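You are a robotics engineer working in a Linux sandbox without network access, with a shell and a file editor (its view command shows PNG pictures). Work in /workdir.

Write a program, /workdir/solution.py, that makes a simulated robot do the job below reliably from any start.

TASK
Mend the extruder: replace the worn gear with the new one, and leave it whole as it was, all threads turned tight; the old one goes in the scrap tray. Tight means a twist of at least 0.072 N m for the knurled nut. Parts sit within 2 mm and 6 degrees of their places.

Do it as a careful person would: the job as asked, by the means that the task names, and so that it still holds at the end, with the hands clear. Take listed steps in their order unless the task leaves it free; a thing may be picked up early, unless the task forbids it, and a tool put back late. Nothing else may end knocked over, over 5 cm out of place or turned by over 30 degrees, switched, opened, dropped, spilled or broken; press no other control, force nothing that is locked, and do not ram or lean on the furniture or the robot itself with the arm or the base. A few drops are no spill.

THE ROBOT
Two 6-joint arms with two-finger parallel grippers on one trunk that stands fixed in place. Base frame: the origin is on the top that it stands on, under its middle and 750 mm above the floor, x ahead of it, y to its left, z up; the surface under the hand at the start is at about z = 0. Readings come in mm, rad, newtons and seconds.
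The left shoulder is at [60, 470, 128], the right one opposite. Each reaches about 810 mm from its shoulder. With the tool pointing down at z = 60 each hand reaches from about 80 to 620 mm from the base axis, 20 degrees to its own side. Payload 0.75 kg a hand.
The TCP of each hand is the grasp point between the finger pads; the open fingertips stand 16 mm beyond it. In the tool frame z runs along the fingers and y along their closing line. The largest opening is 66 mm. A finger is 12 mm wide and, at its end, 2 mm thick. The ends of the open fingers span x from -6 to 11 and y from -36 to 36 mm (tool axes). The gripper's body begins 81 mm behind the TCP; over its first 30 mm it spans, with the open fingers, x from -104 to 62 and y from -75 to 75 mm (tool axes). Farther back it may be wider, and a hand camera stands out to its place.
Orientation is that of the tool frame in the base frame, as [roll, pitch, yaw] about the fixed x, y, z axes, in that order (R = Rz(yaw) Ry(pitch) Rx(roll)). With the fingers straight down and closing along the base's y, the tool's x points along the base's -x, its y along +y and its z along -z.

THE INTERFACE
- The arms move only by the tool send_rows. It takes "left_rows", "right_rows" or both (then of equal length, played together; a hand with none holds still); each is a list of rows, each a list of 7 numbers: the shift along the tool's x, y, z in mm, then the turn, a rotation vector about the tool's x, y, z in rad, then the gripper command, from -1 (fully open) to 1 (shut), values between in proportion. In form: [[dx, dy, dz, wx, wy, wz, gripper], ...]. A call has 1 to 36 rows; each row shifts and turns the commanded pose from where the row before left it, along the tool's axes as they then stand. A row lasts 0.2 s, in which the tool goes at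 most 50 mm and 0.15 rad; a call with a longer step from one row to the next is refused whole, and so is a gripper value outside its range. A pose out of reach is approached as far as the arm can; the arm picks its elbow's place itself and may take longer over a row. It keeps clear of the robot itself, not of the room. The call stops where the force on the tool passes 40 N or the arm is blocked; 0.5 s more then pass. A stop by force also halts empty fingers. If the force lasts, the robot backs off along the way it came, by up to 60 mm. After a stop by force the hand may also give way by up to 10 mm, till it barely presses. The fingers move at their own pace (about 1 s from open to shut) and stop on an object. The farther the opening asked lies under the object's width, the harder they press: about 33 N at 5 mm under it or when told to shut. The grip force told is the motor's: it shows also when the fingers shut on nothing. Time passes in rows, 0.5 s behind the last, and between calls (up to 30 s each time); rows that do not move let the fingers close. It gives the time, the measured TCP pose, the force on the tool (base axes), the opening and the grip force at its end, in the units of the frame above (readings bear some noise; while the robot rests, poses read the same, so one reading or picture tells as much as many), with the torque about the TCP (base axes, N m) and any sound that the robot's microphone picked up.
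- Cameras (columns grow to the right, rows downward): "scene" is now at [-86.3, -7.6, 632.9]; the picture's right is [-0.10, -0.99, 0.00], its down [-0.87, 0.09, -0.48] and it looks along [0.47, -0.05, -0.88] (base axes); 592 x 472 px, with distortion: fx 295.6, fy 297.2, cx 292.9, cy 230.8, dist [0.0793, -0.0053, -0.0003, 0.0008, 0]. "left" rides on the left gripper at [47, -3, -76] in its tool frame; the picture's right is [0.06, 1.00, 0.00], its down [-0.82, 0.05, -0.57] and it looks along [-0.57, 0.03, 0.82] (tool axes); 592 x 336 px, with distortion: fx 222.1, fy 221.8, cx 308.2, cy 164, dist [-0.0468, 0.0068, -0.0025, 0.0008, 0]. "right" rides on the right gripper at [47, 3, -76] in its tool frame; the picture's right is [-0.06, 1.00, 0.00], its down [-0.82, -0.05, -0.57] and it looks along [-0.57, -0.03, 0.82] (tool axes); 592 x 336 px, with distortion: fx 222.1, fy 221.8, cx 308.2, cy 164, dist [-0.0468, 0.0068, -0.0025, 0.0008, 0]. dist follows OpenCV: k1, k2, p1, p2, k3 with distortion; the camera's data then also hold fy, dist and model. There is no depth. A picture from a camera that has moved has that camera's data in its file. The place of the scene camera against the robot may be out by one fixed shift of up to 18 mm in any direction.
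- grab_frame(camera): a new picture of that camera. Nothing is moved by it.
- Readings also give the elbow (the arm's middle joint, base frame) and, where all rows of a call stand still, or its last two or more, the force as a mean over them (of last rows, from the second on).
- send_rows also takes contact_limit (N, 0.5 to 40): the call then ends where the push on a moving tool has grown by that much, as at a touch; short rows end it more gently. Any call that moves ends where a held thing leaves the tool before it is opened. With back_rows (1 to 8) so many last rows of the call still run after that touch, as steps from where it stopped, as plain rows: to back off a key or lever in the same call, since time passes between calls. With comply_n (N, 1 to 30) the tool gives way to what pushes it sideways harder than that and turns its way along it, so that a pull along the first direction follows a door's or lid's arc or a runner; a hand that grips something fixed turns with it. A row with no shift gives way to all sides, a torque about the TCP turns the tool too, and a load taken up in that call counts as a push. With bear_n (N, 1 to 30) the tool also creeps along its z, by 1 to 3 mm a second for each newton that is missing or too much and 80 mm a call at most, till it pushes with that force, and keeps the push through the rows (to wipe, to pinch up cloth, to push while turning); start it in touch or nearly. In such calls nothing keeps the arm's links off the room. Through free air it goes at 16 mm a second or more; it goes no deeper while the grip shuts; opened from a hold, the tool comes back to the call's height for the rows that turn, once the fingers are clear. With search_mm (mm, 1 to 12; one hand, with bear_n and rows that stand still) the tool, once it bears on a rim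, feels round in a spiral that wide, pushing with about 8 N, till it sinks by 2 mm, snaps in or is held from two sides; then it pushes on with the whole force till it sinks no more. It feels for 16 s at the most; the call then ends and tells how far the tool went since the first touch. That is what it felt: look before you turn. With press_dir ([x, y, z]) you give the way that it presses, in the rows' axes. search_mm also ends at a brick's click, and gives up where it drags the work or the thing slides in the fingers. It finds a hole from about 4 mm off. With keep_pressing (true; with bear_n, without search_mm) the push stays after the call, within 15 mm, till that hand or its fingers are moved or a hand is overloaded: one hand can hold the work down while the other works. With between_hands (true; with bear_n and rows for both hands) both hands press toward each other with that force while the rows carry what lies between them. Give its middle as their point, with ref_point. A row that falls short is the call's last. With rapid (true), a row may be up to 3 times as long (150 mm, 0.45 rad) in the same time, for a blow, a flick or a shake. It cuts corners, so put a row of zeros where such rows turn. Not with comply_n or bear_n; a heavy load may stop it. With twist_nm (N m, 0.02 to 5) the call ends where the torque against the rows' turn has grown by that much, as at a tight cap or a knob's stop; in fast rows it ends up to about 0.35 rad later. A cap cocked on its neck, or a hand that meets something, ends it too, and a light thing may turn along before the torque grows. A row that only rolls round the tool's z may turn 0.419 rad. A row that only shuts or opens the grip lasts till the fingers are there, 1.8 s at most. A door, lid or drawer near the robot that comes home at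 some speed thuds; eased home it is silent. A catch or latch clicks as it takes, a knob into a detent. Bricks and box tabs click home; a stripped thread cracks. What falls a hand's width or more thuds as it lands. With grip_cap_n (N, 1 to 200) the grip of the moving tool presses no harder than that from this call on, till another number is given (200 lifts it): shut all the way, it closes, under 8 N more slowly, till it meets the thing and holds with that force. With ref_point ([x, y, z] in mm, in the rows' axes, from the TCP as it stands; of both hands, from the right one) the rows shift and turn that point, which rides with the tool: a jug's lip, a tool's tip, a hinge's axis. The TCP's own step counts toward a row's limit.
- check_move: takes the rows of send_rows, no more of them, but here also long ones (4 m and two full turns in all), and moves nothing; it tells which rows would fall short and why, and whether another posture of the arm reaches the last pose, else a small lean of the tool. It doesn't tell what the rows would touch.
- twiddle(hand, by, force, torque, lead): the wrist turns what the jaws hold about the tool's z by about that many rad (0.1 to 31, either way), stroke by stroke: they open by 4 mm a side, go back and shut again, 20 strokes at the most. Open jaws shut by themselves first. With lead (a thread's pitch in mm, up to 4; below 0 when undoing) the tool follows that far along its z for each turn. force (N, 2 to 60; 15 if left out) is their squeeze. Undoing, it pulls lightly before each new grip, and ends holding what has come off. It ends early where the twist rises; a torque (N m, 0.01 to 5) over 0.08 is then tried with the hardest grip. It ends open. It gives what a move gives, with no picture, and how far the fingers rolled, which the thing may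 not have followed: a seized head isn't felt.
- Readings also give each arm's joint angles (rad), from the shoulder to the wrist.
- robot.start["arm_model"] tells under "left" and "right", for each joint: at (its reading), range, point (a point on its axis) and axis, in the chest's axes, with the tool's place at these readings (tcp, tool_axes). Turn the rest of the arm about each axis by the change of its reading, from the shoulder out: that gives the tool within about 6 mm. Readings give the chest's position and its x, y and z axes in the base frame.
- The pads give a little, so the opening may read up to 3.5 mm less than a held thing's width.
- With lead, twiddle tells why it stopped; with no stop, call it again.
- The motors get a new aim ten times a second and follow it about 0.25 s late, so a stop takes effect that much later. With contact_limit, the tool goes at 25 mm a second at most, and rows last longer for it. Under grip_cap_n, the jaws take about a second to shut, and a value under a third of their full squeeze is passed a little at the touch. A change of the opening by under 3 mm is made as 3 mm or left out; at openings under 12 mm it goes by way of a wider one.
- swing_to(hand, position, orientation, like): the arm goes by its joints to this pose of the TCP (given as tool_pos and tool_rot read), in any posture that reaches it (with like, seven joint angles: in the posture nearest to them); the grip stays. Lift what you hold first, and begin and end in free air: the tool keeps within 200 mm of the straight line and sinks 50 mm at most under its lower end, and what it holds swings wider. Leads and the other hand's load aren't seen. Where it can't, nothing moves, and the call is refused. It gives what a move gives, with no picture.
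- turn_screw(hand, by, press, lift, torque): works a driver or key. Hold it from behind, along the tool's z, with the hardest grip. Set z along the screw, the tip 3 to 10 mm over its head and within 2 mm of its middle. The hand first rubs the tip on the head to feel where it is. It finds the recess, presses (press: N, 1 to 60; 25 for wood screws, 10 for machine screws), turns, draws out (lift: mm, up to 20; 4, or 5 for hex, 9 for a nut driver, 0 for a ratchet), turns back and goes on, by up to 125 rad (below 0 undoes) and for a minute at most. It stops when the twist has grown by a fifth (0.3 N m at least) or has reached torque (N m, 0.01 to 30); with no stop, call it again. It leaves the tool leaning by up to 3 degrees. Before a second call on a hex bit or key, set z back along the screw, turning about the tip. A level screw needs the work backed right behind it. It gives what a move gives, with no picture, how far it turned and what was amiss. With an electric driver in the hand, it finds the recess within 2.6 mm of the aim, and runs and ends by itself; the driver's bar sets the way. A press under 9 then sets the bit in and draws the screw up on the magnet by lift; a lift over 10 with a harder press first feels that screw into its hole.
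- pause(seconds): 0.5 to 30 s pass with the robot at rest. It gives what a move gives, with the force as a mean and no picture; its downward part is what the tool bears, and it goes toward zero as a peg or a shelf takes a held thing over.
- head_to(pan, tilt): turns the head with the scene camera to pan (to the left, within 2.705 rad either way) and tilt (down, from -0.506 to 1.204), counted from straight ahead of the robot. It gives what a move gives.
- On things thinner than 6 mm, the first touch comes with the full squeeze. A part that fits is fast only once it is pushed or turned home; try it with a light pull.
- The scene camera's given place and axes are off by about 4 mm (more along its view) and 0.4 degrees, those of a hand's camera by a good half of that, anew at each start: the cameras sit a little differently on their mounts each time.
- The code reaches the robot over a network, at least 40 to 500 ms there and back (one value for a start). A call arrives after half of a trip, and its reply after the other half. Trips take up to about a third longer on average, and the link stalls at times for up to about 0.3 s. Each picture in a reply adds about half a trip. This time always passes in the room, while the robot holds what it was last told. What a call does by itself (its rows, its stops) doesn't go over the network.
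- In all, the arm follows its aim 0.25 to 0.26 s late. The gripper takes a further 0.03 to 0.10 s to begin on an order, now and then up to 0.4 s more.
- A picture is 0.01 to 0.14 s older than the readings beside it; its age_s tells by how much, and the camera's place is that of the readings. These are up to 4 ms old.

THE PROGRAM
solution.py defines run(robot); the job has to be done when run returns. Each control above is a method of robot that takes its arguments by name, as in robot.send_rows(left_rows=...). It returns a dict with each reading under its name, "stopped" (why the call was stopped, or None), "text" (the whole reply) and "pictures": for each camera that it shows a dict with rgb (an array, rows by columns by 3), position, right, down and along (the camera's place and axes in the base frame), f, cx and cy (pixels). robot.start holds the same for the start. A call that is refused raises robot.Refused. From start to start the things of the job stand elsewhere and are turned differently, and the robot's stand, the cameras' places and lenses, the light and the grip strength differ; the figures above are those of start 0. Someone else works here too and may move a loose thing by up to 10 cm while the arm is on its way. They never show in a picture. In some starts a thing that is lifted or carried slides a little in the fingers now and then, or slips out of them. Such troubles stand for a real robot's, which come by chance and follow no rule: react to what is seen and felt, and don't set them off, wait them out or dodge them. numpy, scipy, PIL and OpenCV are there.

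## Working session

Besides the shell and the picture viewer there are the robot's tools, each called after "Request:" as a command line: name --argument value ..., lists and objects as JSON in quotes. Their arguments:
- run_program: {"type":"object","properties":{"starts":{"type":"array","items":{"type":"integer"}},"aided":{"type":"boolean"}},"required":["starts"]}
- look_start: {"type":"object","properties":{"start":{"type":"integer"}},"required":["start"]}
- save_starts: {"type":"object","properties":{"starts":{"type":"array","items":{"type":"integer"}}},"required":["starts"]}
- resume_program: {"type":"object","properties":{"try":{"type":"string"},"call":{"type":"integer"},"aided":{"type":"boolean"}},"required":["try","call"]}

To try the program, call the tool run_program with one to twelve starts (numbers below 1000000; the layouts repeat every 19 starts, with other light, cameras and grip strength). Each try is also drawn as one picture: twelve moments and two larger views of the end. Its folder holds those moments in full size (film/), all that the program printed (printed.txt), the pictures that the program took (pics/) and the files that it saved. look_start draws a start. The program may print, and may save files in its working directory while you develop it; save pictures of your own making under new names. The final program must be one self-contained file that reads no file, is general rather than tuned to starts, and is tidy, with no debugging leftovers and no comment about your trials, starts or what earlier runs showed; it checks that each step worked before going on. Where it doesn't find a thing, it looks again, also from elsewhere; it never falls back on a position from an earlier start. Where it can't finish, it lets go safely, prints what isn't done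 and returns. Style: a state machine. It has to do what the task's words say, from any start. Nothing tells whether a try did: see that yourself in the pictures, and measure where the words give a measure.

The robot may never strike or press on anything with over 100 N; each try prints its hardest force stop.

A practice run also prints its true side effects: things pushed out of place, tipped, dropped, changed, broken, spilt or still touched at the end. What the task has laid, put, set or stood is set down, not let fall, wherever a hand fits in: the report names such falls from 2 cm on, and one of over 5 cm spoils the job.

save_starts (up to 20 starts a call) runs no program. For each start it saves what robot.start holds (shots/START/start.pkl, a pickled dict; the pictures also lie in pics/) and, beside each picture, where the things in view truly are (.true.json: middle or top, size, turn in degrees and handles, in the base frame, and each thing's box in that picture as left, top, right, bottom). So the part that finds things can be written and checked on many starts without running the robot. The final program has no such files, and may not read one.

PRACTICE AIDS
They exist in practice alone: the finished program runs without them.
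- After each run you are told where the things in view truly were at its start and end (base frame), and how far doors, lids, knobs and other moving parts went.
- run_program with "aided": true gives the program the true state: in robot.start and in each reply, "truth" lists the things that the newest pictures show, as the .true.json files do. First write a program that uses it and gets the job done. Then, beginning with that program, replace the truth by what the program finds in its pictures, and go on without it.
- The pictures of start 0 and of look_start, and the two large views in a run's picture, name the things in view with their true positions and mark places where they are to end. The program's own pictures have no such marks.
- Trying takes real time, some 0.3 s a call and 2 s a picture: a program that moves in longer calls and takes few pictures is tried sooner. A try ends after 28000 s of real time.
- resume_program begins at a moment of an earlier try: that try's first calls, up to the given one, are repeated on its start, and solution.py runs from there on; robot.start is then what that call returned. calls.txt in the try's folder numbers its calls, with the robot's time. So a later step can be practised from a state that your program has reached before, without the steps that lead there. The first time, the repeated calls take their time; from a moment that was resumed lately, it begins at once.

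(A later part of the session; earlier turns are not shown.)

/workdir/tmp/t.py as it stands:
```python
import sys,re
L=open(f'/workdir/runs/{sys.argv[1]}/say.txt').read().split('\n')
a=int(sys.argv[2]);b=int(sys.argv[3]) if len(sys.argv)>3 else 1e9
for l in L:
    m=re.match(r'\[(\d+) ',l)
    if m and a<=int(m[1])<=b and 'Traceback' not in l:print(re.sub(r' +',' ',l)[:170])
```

```bash
cd /workdir; cat dev/wrap.py; cat tmp/ed.py; cat solution.py; cat tmp/v4.py; cat tmp/s2.py
```

```text
"""Dev harness: logs what job.py does, checkpoints its state before each state, and can resume."""
import sys,pickle,os,time,traceback,builtins;sys.path.insert(0,'/workdir/dev')
import job
from job import *
np.set_printoptions(precision=2,suppress=True,linewidth=220)
class Counting:
    def __init__(s,robot,n=0):s._r=robot;s.n=n;s.t=robot.start['time'];s.start=robot.start;s.Refused=robot.Refused;s.truth=None;s.last=None
    def __getattr__(s,k):
        f=getattr(s._r,k)
        def g(**kw):
            s.n+=1;r=f(**kw);s.t=r.get('time',s.t)
            if r.get('truth'):s.truth=r['truth']
            if 'time' in r:s.last=r
            CALLS.append((s.n,k,kw,{a:b for a,b in r.items() if a!='pictures'}))
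            if r.get('stopped'):say('STOPPED',r['stopped'])
            if r.get('heard'):say('HEARD',r['heard'])
            return r
        return g
LAST=[None];R=None;LOG=[];CALLS=[];OUT=open('say.txt','w',buffering=1)
def say(*a):builtins.print(f'[{R.n} {R.t:.0f}s]',*a,file=OUT)
def hook(cls,name,after):
    f=getattr(cls,name)
    def g(s,*a,**k):
        n=R.n;r=f(s,*a,**k);after(s,a,k,r,R.n-n);return r
    g.__name__=name;setattr(cls,name,g)
def deg(T):return np.degrees(rotvec(T[:3,:3]))
def install():
    def onfit(v,a,k,r,n):
        if not hasattr(v,'id'):v.id=len(LOG);LOG.append(dict(picture=v.picture,camera=v.camera,balance=v.balance,hidden=v.hidden,n=R.n,fits=[],truth=R.truth,q=getattr(v,'q',None),gap=getattr(v,'gap',None)))
        LOG[v.id]['fits'].append((a[0],a[1],a[2],r[0],r[1]))
    hook(View,'fit',onfit)
    def onfind(v,a,k,r,n):
        if a[2] in (8,12):return
        if len(a[0])<5 and a[3] is not FREE:say(' like',np.round(v.likeness(a[0],r[0]),2))
        c=[0,0,max(s.z1 for s in a[0])-10];say(' find v%s'%getattr(v,'id','-'),round(r[1],2),'at',r[0][:3,3],round(np.degrees(yaw_of(r[0])),1),'moved',app(r[0],c)-app(a[1][0],c))
    hook(View,'find',onfind)
    hook(Arm,'settle',lambda s,a,k,r,n:say(' settle',n,app(s.tool(),[0,0,14])-app(a[0],[0,0,14]),np.degrees(rotvec(s.tool()[:3,:3]@a[0][:3,:3].T))))
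    hook(Arm,'glide',lambda s,a,k,r,n:say(' glide',round(a[0],1),r,'lag',(s.tool()-s.aimed())[:3,3],'z',round(s.tool()[2,3],1),'Fz',[c[3][s.side+'_contact_force'][2] for c in CALLS[len(CALLS)-n:]]))
    if not os.environ.get('QUIET'):hook(Arm,'roll',lambda s,a,k,r,n:say(' roll',round(a[0],2),'lag',(s.tool()-s.aimed())[:3,3],'J6',round(1000*(s.sent-s.q)[5],1),'M',s.moment,'F',s.force,'gap',s.gap,R.last[s.side+'_finger_force']))
    hook(Arm,'bear',lambda s,a,k,r,n:say(' bear',a[0],n,'moved',(s.tool()-s.aimed())[:3,3],'F',s.force))
    hook(Arm,'load',lambda s,a,k,r,n:say('  load',a[0],'at',s.tool()[:3,3],'F',s.force))
    hook(Job,'plan_hold',lambda s,a,k,r,n:say(' plan',np.degrees(r[0]),r[1],np.degrees(r[2:])))
    job.print=say
    hook(Job,'lift_seen',lambda s,a,k,r,n:say(' lift',a[0].name,r,[(round(f[4],2),(inv(s.frame)@f[3])[:3,3]-a[0].seat) for f in [max((f for f in LOG[-1]['fits'] if f[2] is SEAT_SPREAD),key=lambda f:f[4])]]))
    hook(Job,'recognise',lambda s,a,k,r,n:say(' recognise',['v%s'%getattr(v,'id','-') for v in a[0]],a[1].name,None if r is None else (app(r,a[1].middle),r[:3,2],[round(v.likeness(a[1].shape(),v.fit(a[1].shape(),r,STANDING)[0])[0],2) for v in a[0]])))
    hook(Job,'spot',lambda s,a,k,r,n:say(' spot v%d'%(len(LOG)-1),n,a[1].name,app(a[1].pose,a[1].middle),a[1].pose[:3,2],round(LAST[0].likeness(a[1].shape(),a[1].pose)[0],2)))
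    hook(Arm,'look',lambda s,a,k,r,n:LAST.__setitem__(0,r))
    hook(Job,'glance',lambda s,a,k,r,n:say(' glance v%d'%(len(LOG)-1),r is not None,round(max(f[4] for f in LOG[-1]['fits'] if len(f[0])>8),2),s.frame[:3,3],round(np.degrees(yaw_of(s.frame)),1)))
    hook(Arm,'shut',lambda s,a,k,r,n:say(' shut',s.gap))
    hook(Arm,'fit_offsets',lambda s,a,k,r,n:say(' offsets',np.degrees(s.offset),'eye',s.eye[:3,3],'T',r[:3,3],round(np.degrees(yaw_of(r)),1)))
    hook(Job,'measure_hold',lambda s,a,k,r,n:say(' hold v%d'%a[1].id,round(max(f[4] for f in LOG[a[1].id]['fits']),2),a[0].hold[:3,3],deg(hand([0,0,0],0)@a[0].hold)))
    hook(Job,'choose_grip',lambda s,a,k,r,n:say(' grip',r[0][:3,3],'z',r[0][:3,2],r[1:],'ease',round(a[0].ease(r[0])),'righting',np.round(a[1].righting(inv(r[0])@a[1].pose),2),tr(*[n for n in('knurled nut','extruder cover','worn gear','new gear') if a[1].name in n])))
    hook(Job,'put_down',lambda s,a,k,r,n:say(' put',a[0].tool()[:3,3],a[0].tool()[:3,2],tr('knurled nut','extruder cover','worn gear','new gear')))
def dump(j,name):
    r=j.robot;m=j.mishaps;j.mishaps=j.robot=j.right.robot=j.left.robot=None;pickle.dump(j,open(name,'wb'));j.robot=j.right.robot=j.left.robot=r;j.mishaps=m
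def tr(*names):
    return [(t['name'],t['centre'],t['yaw'],t['tilt']) for t in R.truth or [] if 'centre' in t and t['name'] in (names or('extruder','knurled nut','extruder cover','worn gear','new gear'))]
def start(robot,ckpt=None):
    global R
    R=Counting(robot,int(ckpt.split('ck_')[1].split('_')[0]) if ckpt else 0);install()
    if not ckpt:return Job(R)
    j=pickle.load(open('/workdir/runs/'+ckpt,'rb'));j.robot=j.right.robot=j.left.robot=R;j.right.push=j.right.push+np.zeros(3);j.left.push=j.left.push+np.zeros(3)
    fresh=Job(R);j.mishaps=fresh.mishaps;j.arms=j.right,j.left;j.right.other,j.left.other=j.left,j.right
    for p,f in zip(j.parts,fresh.parts):p.grip=f.grip
    for a,b in [(j,fresh),(j.right,fresh.right),(j.left,fresh.left),*zip(j.parts,fresh.parts)]:
        for k,v in vars(b).items():
            if not hasattr(a,k):setattr(a,k,v)
    return j
STATES=[]
def main(robot,ckpt=None,first='stand_clear',then=None,stop=None,faults=(),limit=2300):
    j=start(robot,ckpt);inject(j,faults)
    try:
        state=getattr(j,first) if first else None
        while state:
            dump(j,f'ck_{R.n}_{state.__name__}.pkl');say('STATE',state.__name__,tr())
            if state.__name__==stop or R.t>limit or j.troubles['search']>1:say('Not done: cut');break
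            state=j.step(state) if hasattr(j,'step') else state()
        dump(j,f'ck_{R.n}_end.pkl')
        if then:then(j)
    except Exception:
        say(traceback.format_exc());dump(j,f'ck_{R.n}_crash.pkl')
    finally:
        pickle.dump(LOG,open('log.pkl','wb'));pickle.dump(CALLS,open('calls.pkl','wb'))

# ---- fault injection: ('drop', part index, k-th travel with it, fraction, lean deg) / ('fool', state, visit, what, dx, dy, dyaw)
def inject(j,faults):
    count=Counter();travel=Arm.travel;step=Job.step
    def t(s,target):
        if s.part is None:return travel(s,target)
        k=j.parts.index(s.part);count[k]+=1
        for f in faults:
            if f[:3]==('drop',k,count[k]):
                aims=s.route(target);n=int(round(f[3]*len(aims)))
                if n:s.play(aims[:n])
                T=s.aimed()
                if f[4]:
                    s.go(hand(T[:3,3],s.bearing(T[:3,3])+1.5));T=s.aimed();s.go(T@pose(turn([0,-np.radians(f[4]),0])))
                p=s.part;s.open(p.width+14);say('INJECTED drop',p.name,s.tool()[:3,3]);s.go(T);s.read(R.pause(seconds=1));say('  lies',tr(*[n for n in('knurled nut','extruder cover','worn gear','new gear') if p.name in n]));s.part=p
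                s.send([[0,0,0,0,0,0,1]],s.sent)
        return travel(s,target)
    def st(s,state):
        for f in faults:
            if f[:3]==('fool',state.__name__,s.visits[state.__name__]+1):
                say('INJECTED',f);D=lambda T:shift(f[4],f[5])@T@upright([0,0,0],np.radians(f[6]))
                if f[3]=='frame':s.set_frame(D(s.frame))
                elif f[3]=='scrap':s.scrap=D(s.scrap)
                else:s.parts[f[3]].pose=D(s.parts[f[3]].pose)
        return step(s,state)
    Arm.travel=t;Job.step=st
def number():return int(os.getcwd().split('start')[-1].split('_')[0])
def sub(f,a,b):
    f='/workdir/src/'+{'a':'a_head','b':'b_shapes','c':'c_view','d':'d_arm','e':'e_job'}[f]+'.py'
    s=open(f).read();assert s.count(a)==1,(f,s.count(a),a);open(f,'w').write(s.replace(a,b))
def between(f,a,b,new):
    f='/workdir/src/'+{'a':'a_head','b':'b_shapes','c':'c_view','d':'d_arm','e':'e_job'}[f]+'.py'
    s=open(f).read();assert s.count(a)==1,(f,s.count(a),a);i=s.index(a);j=s.index(b,i) if b else len(s);open(f,'w').write(s[:i]+new+s[j:])
import sys,os;sys.path.insert(0,'/workdir/dev')
import wrap as W
D,F='drop','fool'
FAULTS={50:[(D,2,1,0,0),(D,4,1,.4,50)],
51:[(D,0,1,.7,60),(D,2,2,1,0)],
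52:[(D,3,1,0,0),(D,1,2,1,0)],
53:[(D,4,1,1,0),(D,0,2,.8,0)],
54:[(D,1,1,.25,0),(D,3,2,.5,0)],
55:[(D,2,1,.4,0),(D,4,1,.85,0)],
56:[(D,0,1,.4,0),(D,2,2,.7,0)],
57:[(D,3,1,.3,0),(D,0,2,.5,50)],
58:[(D,4,1,.6,30),(D,1,2,.9,0)]}
def run(robot): W.main(robot,faults=FAULTS.get(W.number(),()))
import os;os.environ['OMP_NUM_THREADS']='1'
import sys;sys.path.insert(0,'/workdir/dev')
from dbg import *
def job(run,ck):return pickle.load(open(glob.glob(f'/workdir/runs/{run}/ck_{ck}_*')[0],'rb'))
def view(run,i):
    e=pickle.load(open(f'/workdir/runs/{run}/log.pkl','rb'))[i];v=View(e['picture'],e['camera'],e['balance']);v.hidden=e['hidden'];return v
if __name__=='__main__':
  j=job('039_start17',395)
  for i in (45,46,47,49,50,51,53,59):
    v=view('039_start17',i);T=j.recognise(v,j.worn,np.array([198,37,9.]),70 if i in(45,49) else 4)
    print(i,None if T is None else (app(T,[0,0,9]),T[:3,2],np.round(v.likeness(worn_gear_shape(),T),2)))
  for r in ('039_start16','039_start9','039_start17'):
    j=job(r,55);v=view(r,19);T=j.recognise(v,j.new,app(job(r,64).new.pose,[0,0,9]),4)
    print(r,None if T is None else (app(T,[0,0,9]),T[:3,2],np.round(v.likeness(new_gear_shape(),T),2)))
import sys,glob,re
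for d in sorted(glob.glob(f'/workdir/runs/{sys.argv[1]}_*'),key=lambda d:int(d.split('start')[1])):
    if len(sys.argv)>2 and d.split('start')[1] not in sys.argv[2:]:continue
    out=[];last=None
    for l in open(d+'/say.txt'):
        m=re.match(r'\[(\d+) (\d+)s\] +(.*)',l)
        if not m:
            if re.match(r'\w[\w.]*(Error|Trouble|Slipped|Refused)',l):out.append(l.strip())
            continue
        n,t=m[1],m[3]
        if t.startswith('INJECTED'):x='INJ '+re.sub(r' \[.*','',t[9:])
        elif t.startswith('lies'):x=re.sub(r"\.0|'[a-z ]+', ",'',t)
        elif t.startswith('Trouble'):x=re.sub(r'Trouble in |the |\(right hand\)|; the commanded.*|stopped in','',t)[:70]
        elif t.startswith('Not done'):x='NOT DONE'
        elif t.startswith('STATE check'):x='check'
        else:continue
        if x==last:out[-1]+='+'
        else:out.append(n+' '+x)
        last=x
    print(d.split('/')[-1],'|',' ; '.join(out[:int(14)]),'...' if len(out)>14 else '')
```

```bash
cd /workdir; cat tmp/evset.py | head -80; ls runs/041_start54 | head -60; ls runs/041_start54/pics | grep scene | head -40; nproc; df -h /workdir | tail -1
```

```text
from v4 import *
import time
from multiprocessing import Pool
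S=pickle.load(open('/workdir/tmp/set.pkl','rb'))
def one(k):
    s=S[k];rng=np.random.default_rng(k);j=pickle.load(open(s['ck'],'rb'));e=s['e']
    v=View(e['picture'],e['camera'],e['balance']);v.hidden=e['hidden']
    for p in j.parts:
        if not p.mounted:p.pose=None
    j.failed_grips=j.dead_ends=[];j.table=0
    part=j.parts[s['part']];part.mounted=False;part.is_upset=True
    if s['part']==0 and 0:j.nuts[1].mounted=False
    part.shape={0:nut_shape,2:cover_shape,3:worn_gear_shape,4:new_gear_shape}[s['part']]
    p=s['p'];t=time.time();out=[];floor=p[2]-(9 if s['tilt']>45 else part.middle[2]);T=None
    for radius in (70,4):
        leads=j.leads(v,part,p+np.r_[rng.uniform(-30,30,2),0]) if radius==70 else [(np.r_[p[:2]+rng.uniform(-3,3,2),floor],10)]
        T=j.recognise([v],part,leads)
        if T is None:out.append(('none',0,0));continue
        d=apart(app(T,part.middle),p);tilt=round(np.degrees(np.arccos(np.clip(T[2,2],-1,1)))/90)
        ok=d<14 and tilt%2==round(s['tilt']/90)%2
        out.append((('ok' if tilt==round(s['tilt']/90) or s['part']>2 else 'flip') if ok else 'other' if d>20 else 'bad',round(v.likeness(part.shape(),T)[0],2),round(d)))
        if radius==70:p=app(T,part.middle) if ok else p
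    return k,out,time.time()-t,T
if __name__=='__main__':
    R=Pool(2).map(one,range(len(S)));pickle.dump([r[:3] for r in R],open('/workdir/tmp/res.pkl','wb'));pickle.dump([r[3] for r in R],open('/workdir/tmp/resT.pkl','wb'))
    for key in sorted({(s['part'],round(s['tilt']/90)) for s in S}):
        g=[r for r in R if (S[r[0]]['part'],round(S[r[0]]['tilt']/90))==key]
        print(key,dict(Counter(r[1][0][0] for r in g)),dict(Counter(r[1][1][0] for r in g)),np.percentile([r[1][1][1] for r in g if r[1][1][0]=='ok'] or [0],[0,10,50]),round(np.mean([r[2] for r in g]),1))
calls.pkl
calls.txt
ck_0_stand_clear.pkl
ck_185_recover.pkl
ck_194_search.pkl
ck_207_take_off_nut.pkl
ck_29_measure_tray.pkl
ck_308_recover.pkl
ck_317_search.pkl
ck_358_recover.pkl
ck_367_search.pkl
ck_409_end.pkl
ck_409_recover.pkl
ck_4_locate.pkl
ck_55_search.pkl
ck_5_measure.pkl
ck_84_take_off_nut.pkl
film
film.png
log.pkl
pics
printed.txt
say.txt
solution.py
000_scene.json
000_scene.png
006_scene.json
006_scene.png
038_scene.json
038_scene.png
070_scene.json
070_scene.png
104_scene.json
104_scene.png
244_scene.json
244_scene.png
377_scene.json
377_scene.png
429_scene.json
429_scene.png
2
/dev/vda        252G  7.4G   74G  10% /
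```

```bash
cd /workdir; grep -n -A12 "def lookout" tmp/src_v5/d_arm.py; grep -n "hub" tmp/src_v5/*.py; python3 tmp/s2.py 041; cat dev/dbg.py | head -40; cat tmp/smoke.py
```

```text
182:    def lookout(self, p):
183-        """A tool pose with room, high over p or as near to that as can be."""
184-        for point in np.linspace([*p[:2], CRUISE], self.hub, 10):
185-            T = self.facing(point)
186-            if self.reaches(point) and self.room(T) > 20 and point[0] < BACK_ROW - 40:
187-                break
188-        return T
189-
190-    def sweep(self, p, longest=22):
191-        """The lowest heading and the length of the longest stroke at p that has room."""
192-        middle = self.bearing(p)
193-        headings = middle + np.arange(-11, 12) * np.pi / 12.5
194-        rooms = np.array([min(self.room(hand(p, heading)), 25) for heading in headings])
tmp/src_v5/d_arm.py:91:        self.shoulder, self.hub = self.chain.points[0], np.array([170, 230 * self.sign, CRUISE + 20])
tmp/src_v5/d_arm.py:184:        for point in np.linspace([*p[:2], CRUISE], self.hub, 10):
tmp/src_v5/d_arm.py:274:        ways = [[up, over], [up, hand(self.hub, yaw_of(up)), hand(self.hub, yaw_of(over)), over]]
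tmp/src_v5/e_job.py:148:            p = arm.hub + [0, 0, 75]
tmp/src_v5/e_job.py:348:            teeth, hub = (np.prod([view.roughness(T, 8.8, np.arange(4) + z) for view, T in zip(views, fits)])
tmp/src_v5/e_job.py:350:            if hub > teeth:
041_start50 | 326 INJ drop cover ; 328 lies [([216, -251, 77], -108, 3)] ; 329 take_off_cover: cover has slipped out ; 478 take_off_gear: worn gear has slipped out ; 615 fit_gear: new gear is not upright in fingers ; 618 recover: new gear has slipped out ; 620 recover: right arm was stopped:  row 1 : held thing left tool ; 1096 check 
041_start51 | 182 INJ drop knurled nut ; 184 lies [([57, -183, 89], -87, 0), ([254, -300, 7], -99, 180)] ; 185 take_off_nut: knurled nut has slipped out ; 422 search: knurled nut is nowhere to be seen+ ; 633 NOT DONE 
041_start52 | 375 take_off_gear: left hand does not get to its place ; 458 INJ drop worn gear ; 460 lies [([224, -96, 9], -143, 90)] ; 461 take_off_gear: worn gear has slipped out ; 553 scrap_gear: right hand does not get to its place++ ; 689 scrap_gear: worn gear may have rolled ; 1042 INJ drop knurled nut ; 1044 lies [([237, -23, 13], -163, 90), ([157, -217, 89], -75, 0)] ; 1045 fit_nut: knurled nut has slipped out ; 1264 check 
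041_start53 | 445 take_off_gear: fingers shut to 15.4 mm, not 8 mm ; 585 INJ drop new gear ; 587 lies [([258, -136, 12], -74, 37)] ; 588 fit_gear: new gear has slipped out ; 633 rescue: hand cannot get at new gear ; 650 rescue: new gear is not where it was++ ; 825 rescue: left hand does not get to its place ; 854 NOT DONE 
041_start54 | 185 take_off_nut: knurled nut has slipped out ; 305 INJ drop knurled nut ; 307 lies [([31, -67, 7], -158, 0), ([82, -140, 7], -158, 0)] ; 308 take_off_nut: knurled nut has slipped out ; 358 search: a pose is out of reach ; 409 search: left arm was stopped:  row 12 (left hand): force on tool passe ; 409 NOT DONE 
041_start55 | 339 INJ drop cover ; 341 lies [([168, -182, 11], -81, 14)] ; 342 take_off_cover: cover has slipped out ; 524 INJ drop new gear ; 526 lies [([256, -166, 9], -66, 90)] ; 527 fit_gear: new gear has slipped out ; 569 rescue: hand cannot get at new gear ; 1088 check 
041_start56 | 182 INJ drop knurled nut ; 184 lies [([119, -159, 89], -103, 0), ([66, -216, 7], -62, 0)] ; 185 take_off_nut: knurled nut has slipped out ; 601 INJ drop cover ; 603 lies [([155, -227, 11], -142, 16)] ; 604 fit_cover: cover has slipped out ; 1006 check 
041_start57 | 386 INJ drop worn gear ; 388 lies [([153, -167, 9], 82, 90)] ; 389 take_off_gear: worn gear has slipped out ; 427 rescue: right hand does not get to its place ; 506 scrap_gear: worn gear is not where it was ; 589 fit_gear: new gear is not upright in fingers ; 739 fit_nut: knurled nut has slipped out ; 776 rescue: right hand does not get to its place+++ ; 972 NOT DONE 
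041_start58 | 471 INJ drop new gear ; 473 lies [([149, 60, 9], 40, 90)] ; 474 fit_gear: new gear has slipped out ; 520 rescue: fingers shut to 0.0 mm, not 18 mm ; 879 INJ drop knurled nut ; 881 lies [([165, 415, 9], 91, 90), ([225, -219, 89], -169, 0)] ; 882 fit_nut: knurled nut has slipped out ; 1112 search: knurled nut is nowhere to be seen+ ; 1360 NOT DONE 
041_start59 | 806 check 
041_start60 | 608 fit_gear: new gear is not upright in fingers ; 611 recover: new gear has slipped out ; 696 search: a pose is out of reach+ ; 736 NOT DONE 
041_start61 | 509 fit_cover: cover is not where it was ; 535 fit_cover: right hand does not get to its place+++ ; 658 NOT DONE 
import sys,pickle,json,glob;sys.path.insert(0,'/workdir/dev')
from job import *
np.set_printoptions(precision=2,suppress=True,linewidth=200)
def zoom(pic,x,y,w,h,k,gam=0.7):
    im=cv2.cvtColor(pic['rgb'],cv2.COLOR_RGB2BGR)
    im=cv2.warpAffine(im,np.array([[k,0,-x*k],[0,k,-y*k]],float),(int(w*k),int(h*k)),flags=cv2.INTER_CUBIC)
    return (255*(im/255.)**gam).astype(np.uint8)
def sheet(ims,n,path='/workdir/tmp/a.png'):
    ims=list(ims)
    while len(ims)%n:ims.append(ims[0]*0)
    cv2.imwrite(path,np.vstack([np.hstack(ims[i:i+n]) for i in range(0,len(ims),n)]))
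def tag(im,t):
    cv2.putText(im,str(t),(4,14),0,.5,(0,255,255),1,cv2.LINE_AA);return im
def draw(v,solids,T,size=150,k=3,label=''):
    c=v.project([0,0,max(s.z1 for s in solids)*.7],T);o=np.int32(c-size/2);im=zoom(v.picture,*o,size,size,k)
    P,uv,nv,ti,w=v.borders(solids,T)
    if len(P):
        q,s=v.edges_near(uv,nv,ti,2)
        for u,z,ww in zip(uv,q,s):
            cv2.circle(im,tuple(np.int32((u-o)*k*16)),16,(255,255,0) if ww>0 and np.linalg.norm(u-z)<.8 else (255,0,255),-1,cv2.LINE_AA,4)
    return tag(im,label)
def campose(pic): return pose(Rotation.from_matrix(np.array([pic['right'],pic['down'],pic['along']]).T).as_matrix(),pic['position'])
def truth(s):
    T={}
    for f in sorted(glob.glob(f'/workdir/shots/{s}/pics/*.true.json')):
        J=json.load(open(f));J=J if isinstance(J,list) else J.get('things',J)
        for t in J:T.setdefault(t['name'],t)
    return T
from v4 import *
import job as J,inspect,ast,builtins
src=open('/workdir/dev/job.py').read();tree=ast.parse(src)
names={n.id for n in ast.walk(tree) if isinstance(n,ast.Name) and isinstance(n.ctx,ast.Load)}
defined={n.id for n in ast.walk(tree) if isinstance(n,ast.Name) and isinstance(n.ctx,ast.Store)}|{a.arg for n in ast.walk(tree) if isinstance(n,ast.arguments) for a in n.args+n.kwonlyargs+[x for x in(n.vararg,n.kwarg) if x]}|set(dir(J))|set(dir(builtins))|{n.name for n in ast.walk(tree) if isinstance(n,(ast.FunctionDef,ast.ExceptHandler))}
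print('undefined',names-defined)
attrs={n.attr for n in ast.walk(tree) if isinstance(n,ast.Attribute) and isinstance(n.ctx,ast.Load) and isinstance(n.value,ast.Name) and n.value.id in('self','arm','part','view','nut','gear','cover')}
have={n.attr for n in ast.walk(tree) if isinstance(n,ast.Attribute) and isinstance(n.ctx,ast.Store)}|{n.name for n in ast.walk(tree) if isinstance(n,ast.FunctionDef)}
print('attrs',attrs-have)
used={n.attr for n in ast.walk(tree) if isinstance(n,ast.Attribute) and isinstance(n.ctx,ast.Load)}|names
print('unused',(have|{t.id for n in tree.body if isinstance(n,ast.Assign) for x in n.targets for t in ast.walk(x) if isinstance(t,ast.Name)})-used)
print('long lines',[i+1 for i,l in enumerate(src.split('\n')) if len(l)>120])
```

```bash
cd /workdir; python3 tmp/t.py 041_start53 405 500 | cut -c1-220 | head -60
```

```text
[406 535s] glide -24 False lag [ 1.08 -0.5 2.2 ] z 18.7 Fz [0.9, 0.0, 0.8, 9.1]
[407 536s] load [0. 0. 0.] at [ 116.07 -251.21 18.77] F [-0.2 1.5 -0.8]
[408 537s] load [0. 0. 0.] at [ 116.75 -251.3 19.38] F [-1. 2.2 -1.7]
[411 540s] put [ 117.06 -251.32 69.6 ] [ 0.01 0. -1. ] [('extruder cover', [124.0, -252.0, 5.0], -60.0, 0), ('new gear', [223.0, 41.0, 13.0], -91.0, 0), ('knurled nut', [
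[411 540s] STATE take_off_gear [('extruder', [233.0, -187.0, 46.0], -104.0, 0), ('extruder cover', [124.0, -252.0, 5.0], -60.0, 0), ('new gear', [223.0, 41.0, 13.0], -91.
[414 545s] glance v53 True 0.94 [ 227.76 -186.01 0.48] -104.1
[416 549s] plan 0.0 [-15.5 -15.5] [-64.2 57. ]
[421 557s] find v54 0.79 at [ 240.59 -193.96 -0.6 ] -103.8 moved [12.86 -5.91 -1.11]
[423 562s] settle 2 [2.33 0.51 1.49] [-0.16 -0.4 0.2 ]
[433 575s] settle 10 [-0.03 0.09 -1.13] [ 0.23 -0.11 0.22]
[436 579s] settle 3 [ 0.04 0.26 -0.8 ] [ 0.24 -0.27 -0.02]
[443 586s] glide -20 False lag [ 2.77 -2.22 11.48] z 68.0 Fz [1.3, 3.7, 4.8, 5.5, 5.9, 6.2, 7.1]
[445 589s] Trouble in take_off_gear: the fingers shut to 15.4 mm, not 8 mm
[445 589s] STATE recover [('extruder', [233.0, -187.0, 46.0], -104.0, 0), ('extruder cover', [124.0, -252.0, 5.0], -60.0, 0), ('new gear', [223.0, 41.0, 13.0], -91.0, 0),
[446 590s] load [0. 0. 0.] at [ 188.6 -339.48 202.14] F [0.6 1.3 1. ]
[448 591s] load [0. 0. 0.] at [ 229.44 -169.12 68.09] F [-1.9 1.1 -0.1]
[456 605s] glance v55 True 0.85 [ 227.58 -186.85 -0.49] -103.7
[460 609s] glance v56 True 0.87 [ 227.57 -186.13 0.14] -103.5
[460 609s] lift worn gear 0.6551488214852839 [(0.79, array([0.06, 0.04, 0.66]))]
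[460 609s] STATE take_off_gear [('extruder', [233.0, -188.0, 46.0], -104.0, 0), ('extruder cover', [124.0, -252.0, 5.0], -60.0, 0), ('new gear', [223.0, 41.0, 13.0], -91.
[463 614s] glance v57 True 0.88 [ 227.26 -186.78 0.49] -103.7
[465 617s] plan 0.0 [-15.5 -15.5] [-64.27 57. ]
[470 624s] find v58 0.78 at [ 239.59 -190.9 1.83] -102.8 moved [11.04 -2.13 1.31]
[471 628s] settle 1 [-1.5 -2.05 -1.18] [ 0.18 -0.01 0. ]
[473 631s] settle 2 [-0.5 0.09 -1.2 ] [ 0.11 0.1 -0.05]
[478 638s] settle 5 [-0.72 0.27 -0.57] [ 0.12 -0.15 -0.37]
[485 645s] glide -20 False lag [ 1.87 -2.21 9.77] z 68.6 Fz [3.3, 2.4, 4.1, 5.4, 5.5, 6.7, 7.2]
[486 646s] shut 7.7
[487 648s] load [ 0.87 -1.8 -22. ] at [ 226.85 -165.85 68.21] F [-2. -0.4 19.3]
[488 649s] load [ 0.3 -2.9 -23.35] at [ 226.84 -165.87 68.26] F [ 0.5 2. 20.6]
[488 649s] bear [ 0.87 -1.8 -22. ] 2 moved [-0.1 -0.22 -0.02] F [ 0.5 2. 20.6]
[492 655s] glance v59 True 0.86 [ 229.14 -187.94 0.03] -105.3
[493 657s] settle 1 [-0.16 0.03 0.9 ] [0.2 0.26 0.39]
[494 659s] settle 1 [ 0.03 0.19 -0.42] [-0.14 0.11 -0.1 ]
[494 659s] glide 0 True lag [ 0.06 0.22 -0.42] z 79.1 Fz []
[495 660s] shut 16.8
[496 661s] glide 1 True lag [ 0.26 0.02 -1.82] z 78.7 Fz [-9.5]
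[497 662s] glide 1 True lag [ 0.27 0.02 -2.72] z 78.8 Fz [-12.5]
[498 663s] glide 1 True lag [ 0.27 0.02 -3.72] z 78.8 Fz [-15.9]
[499 663s] HEARD pop
[499 663s] glide 1 True lag [ 0.38 -0.38 -1.82] z 81.7 Fz [-5.6]
[500 664s] load [0. 0. 0.] at [ 230.96 -189.51 82.4 ] F [0.2 0.1 1. ]
```

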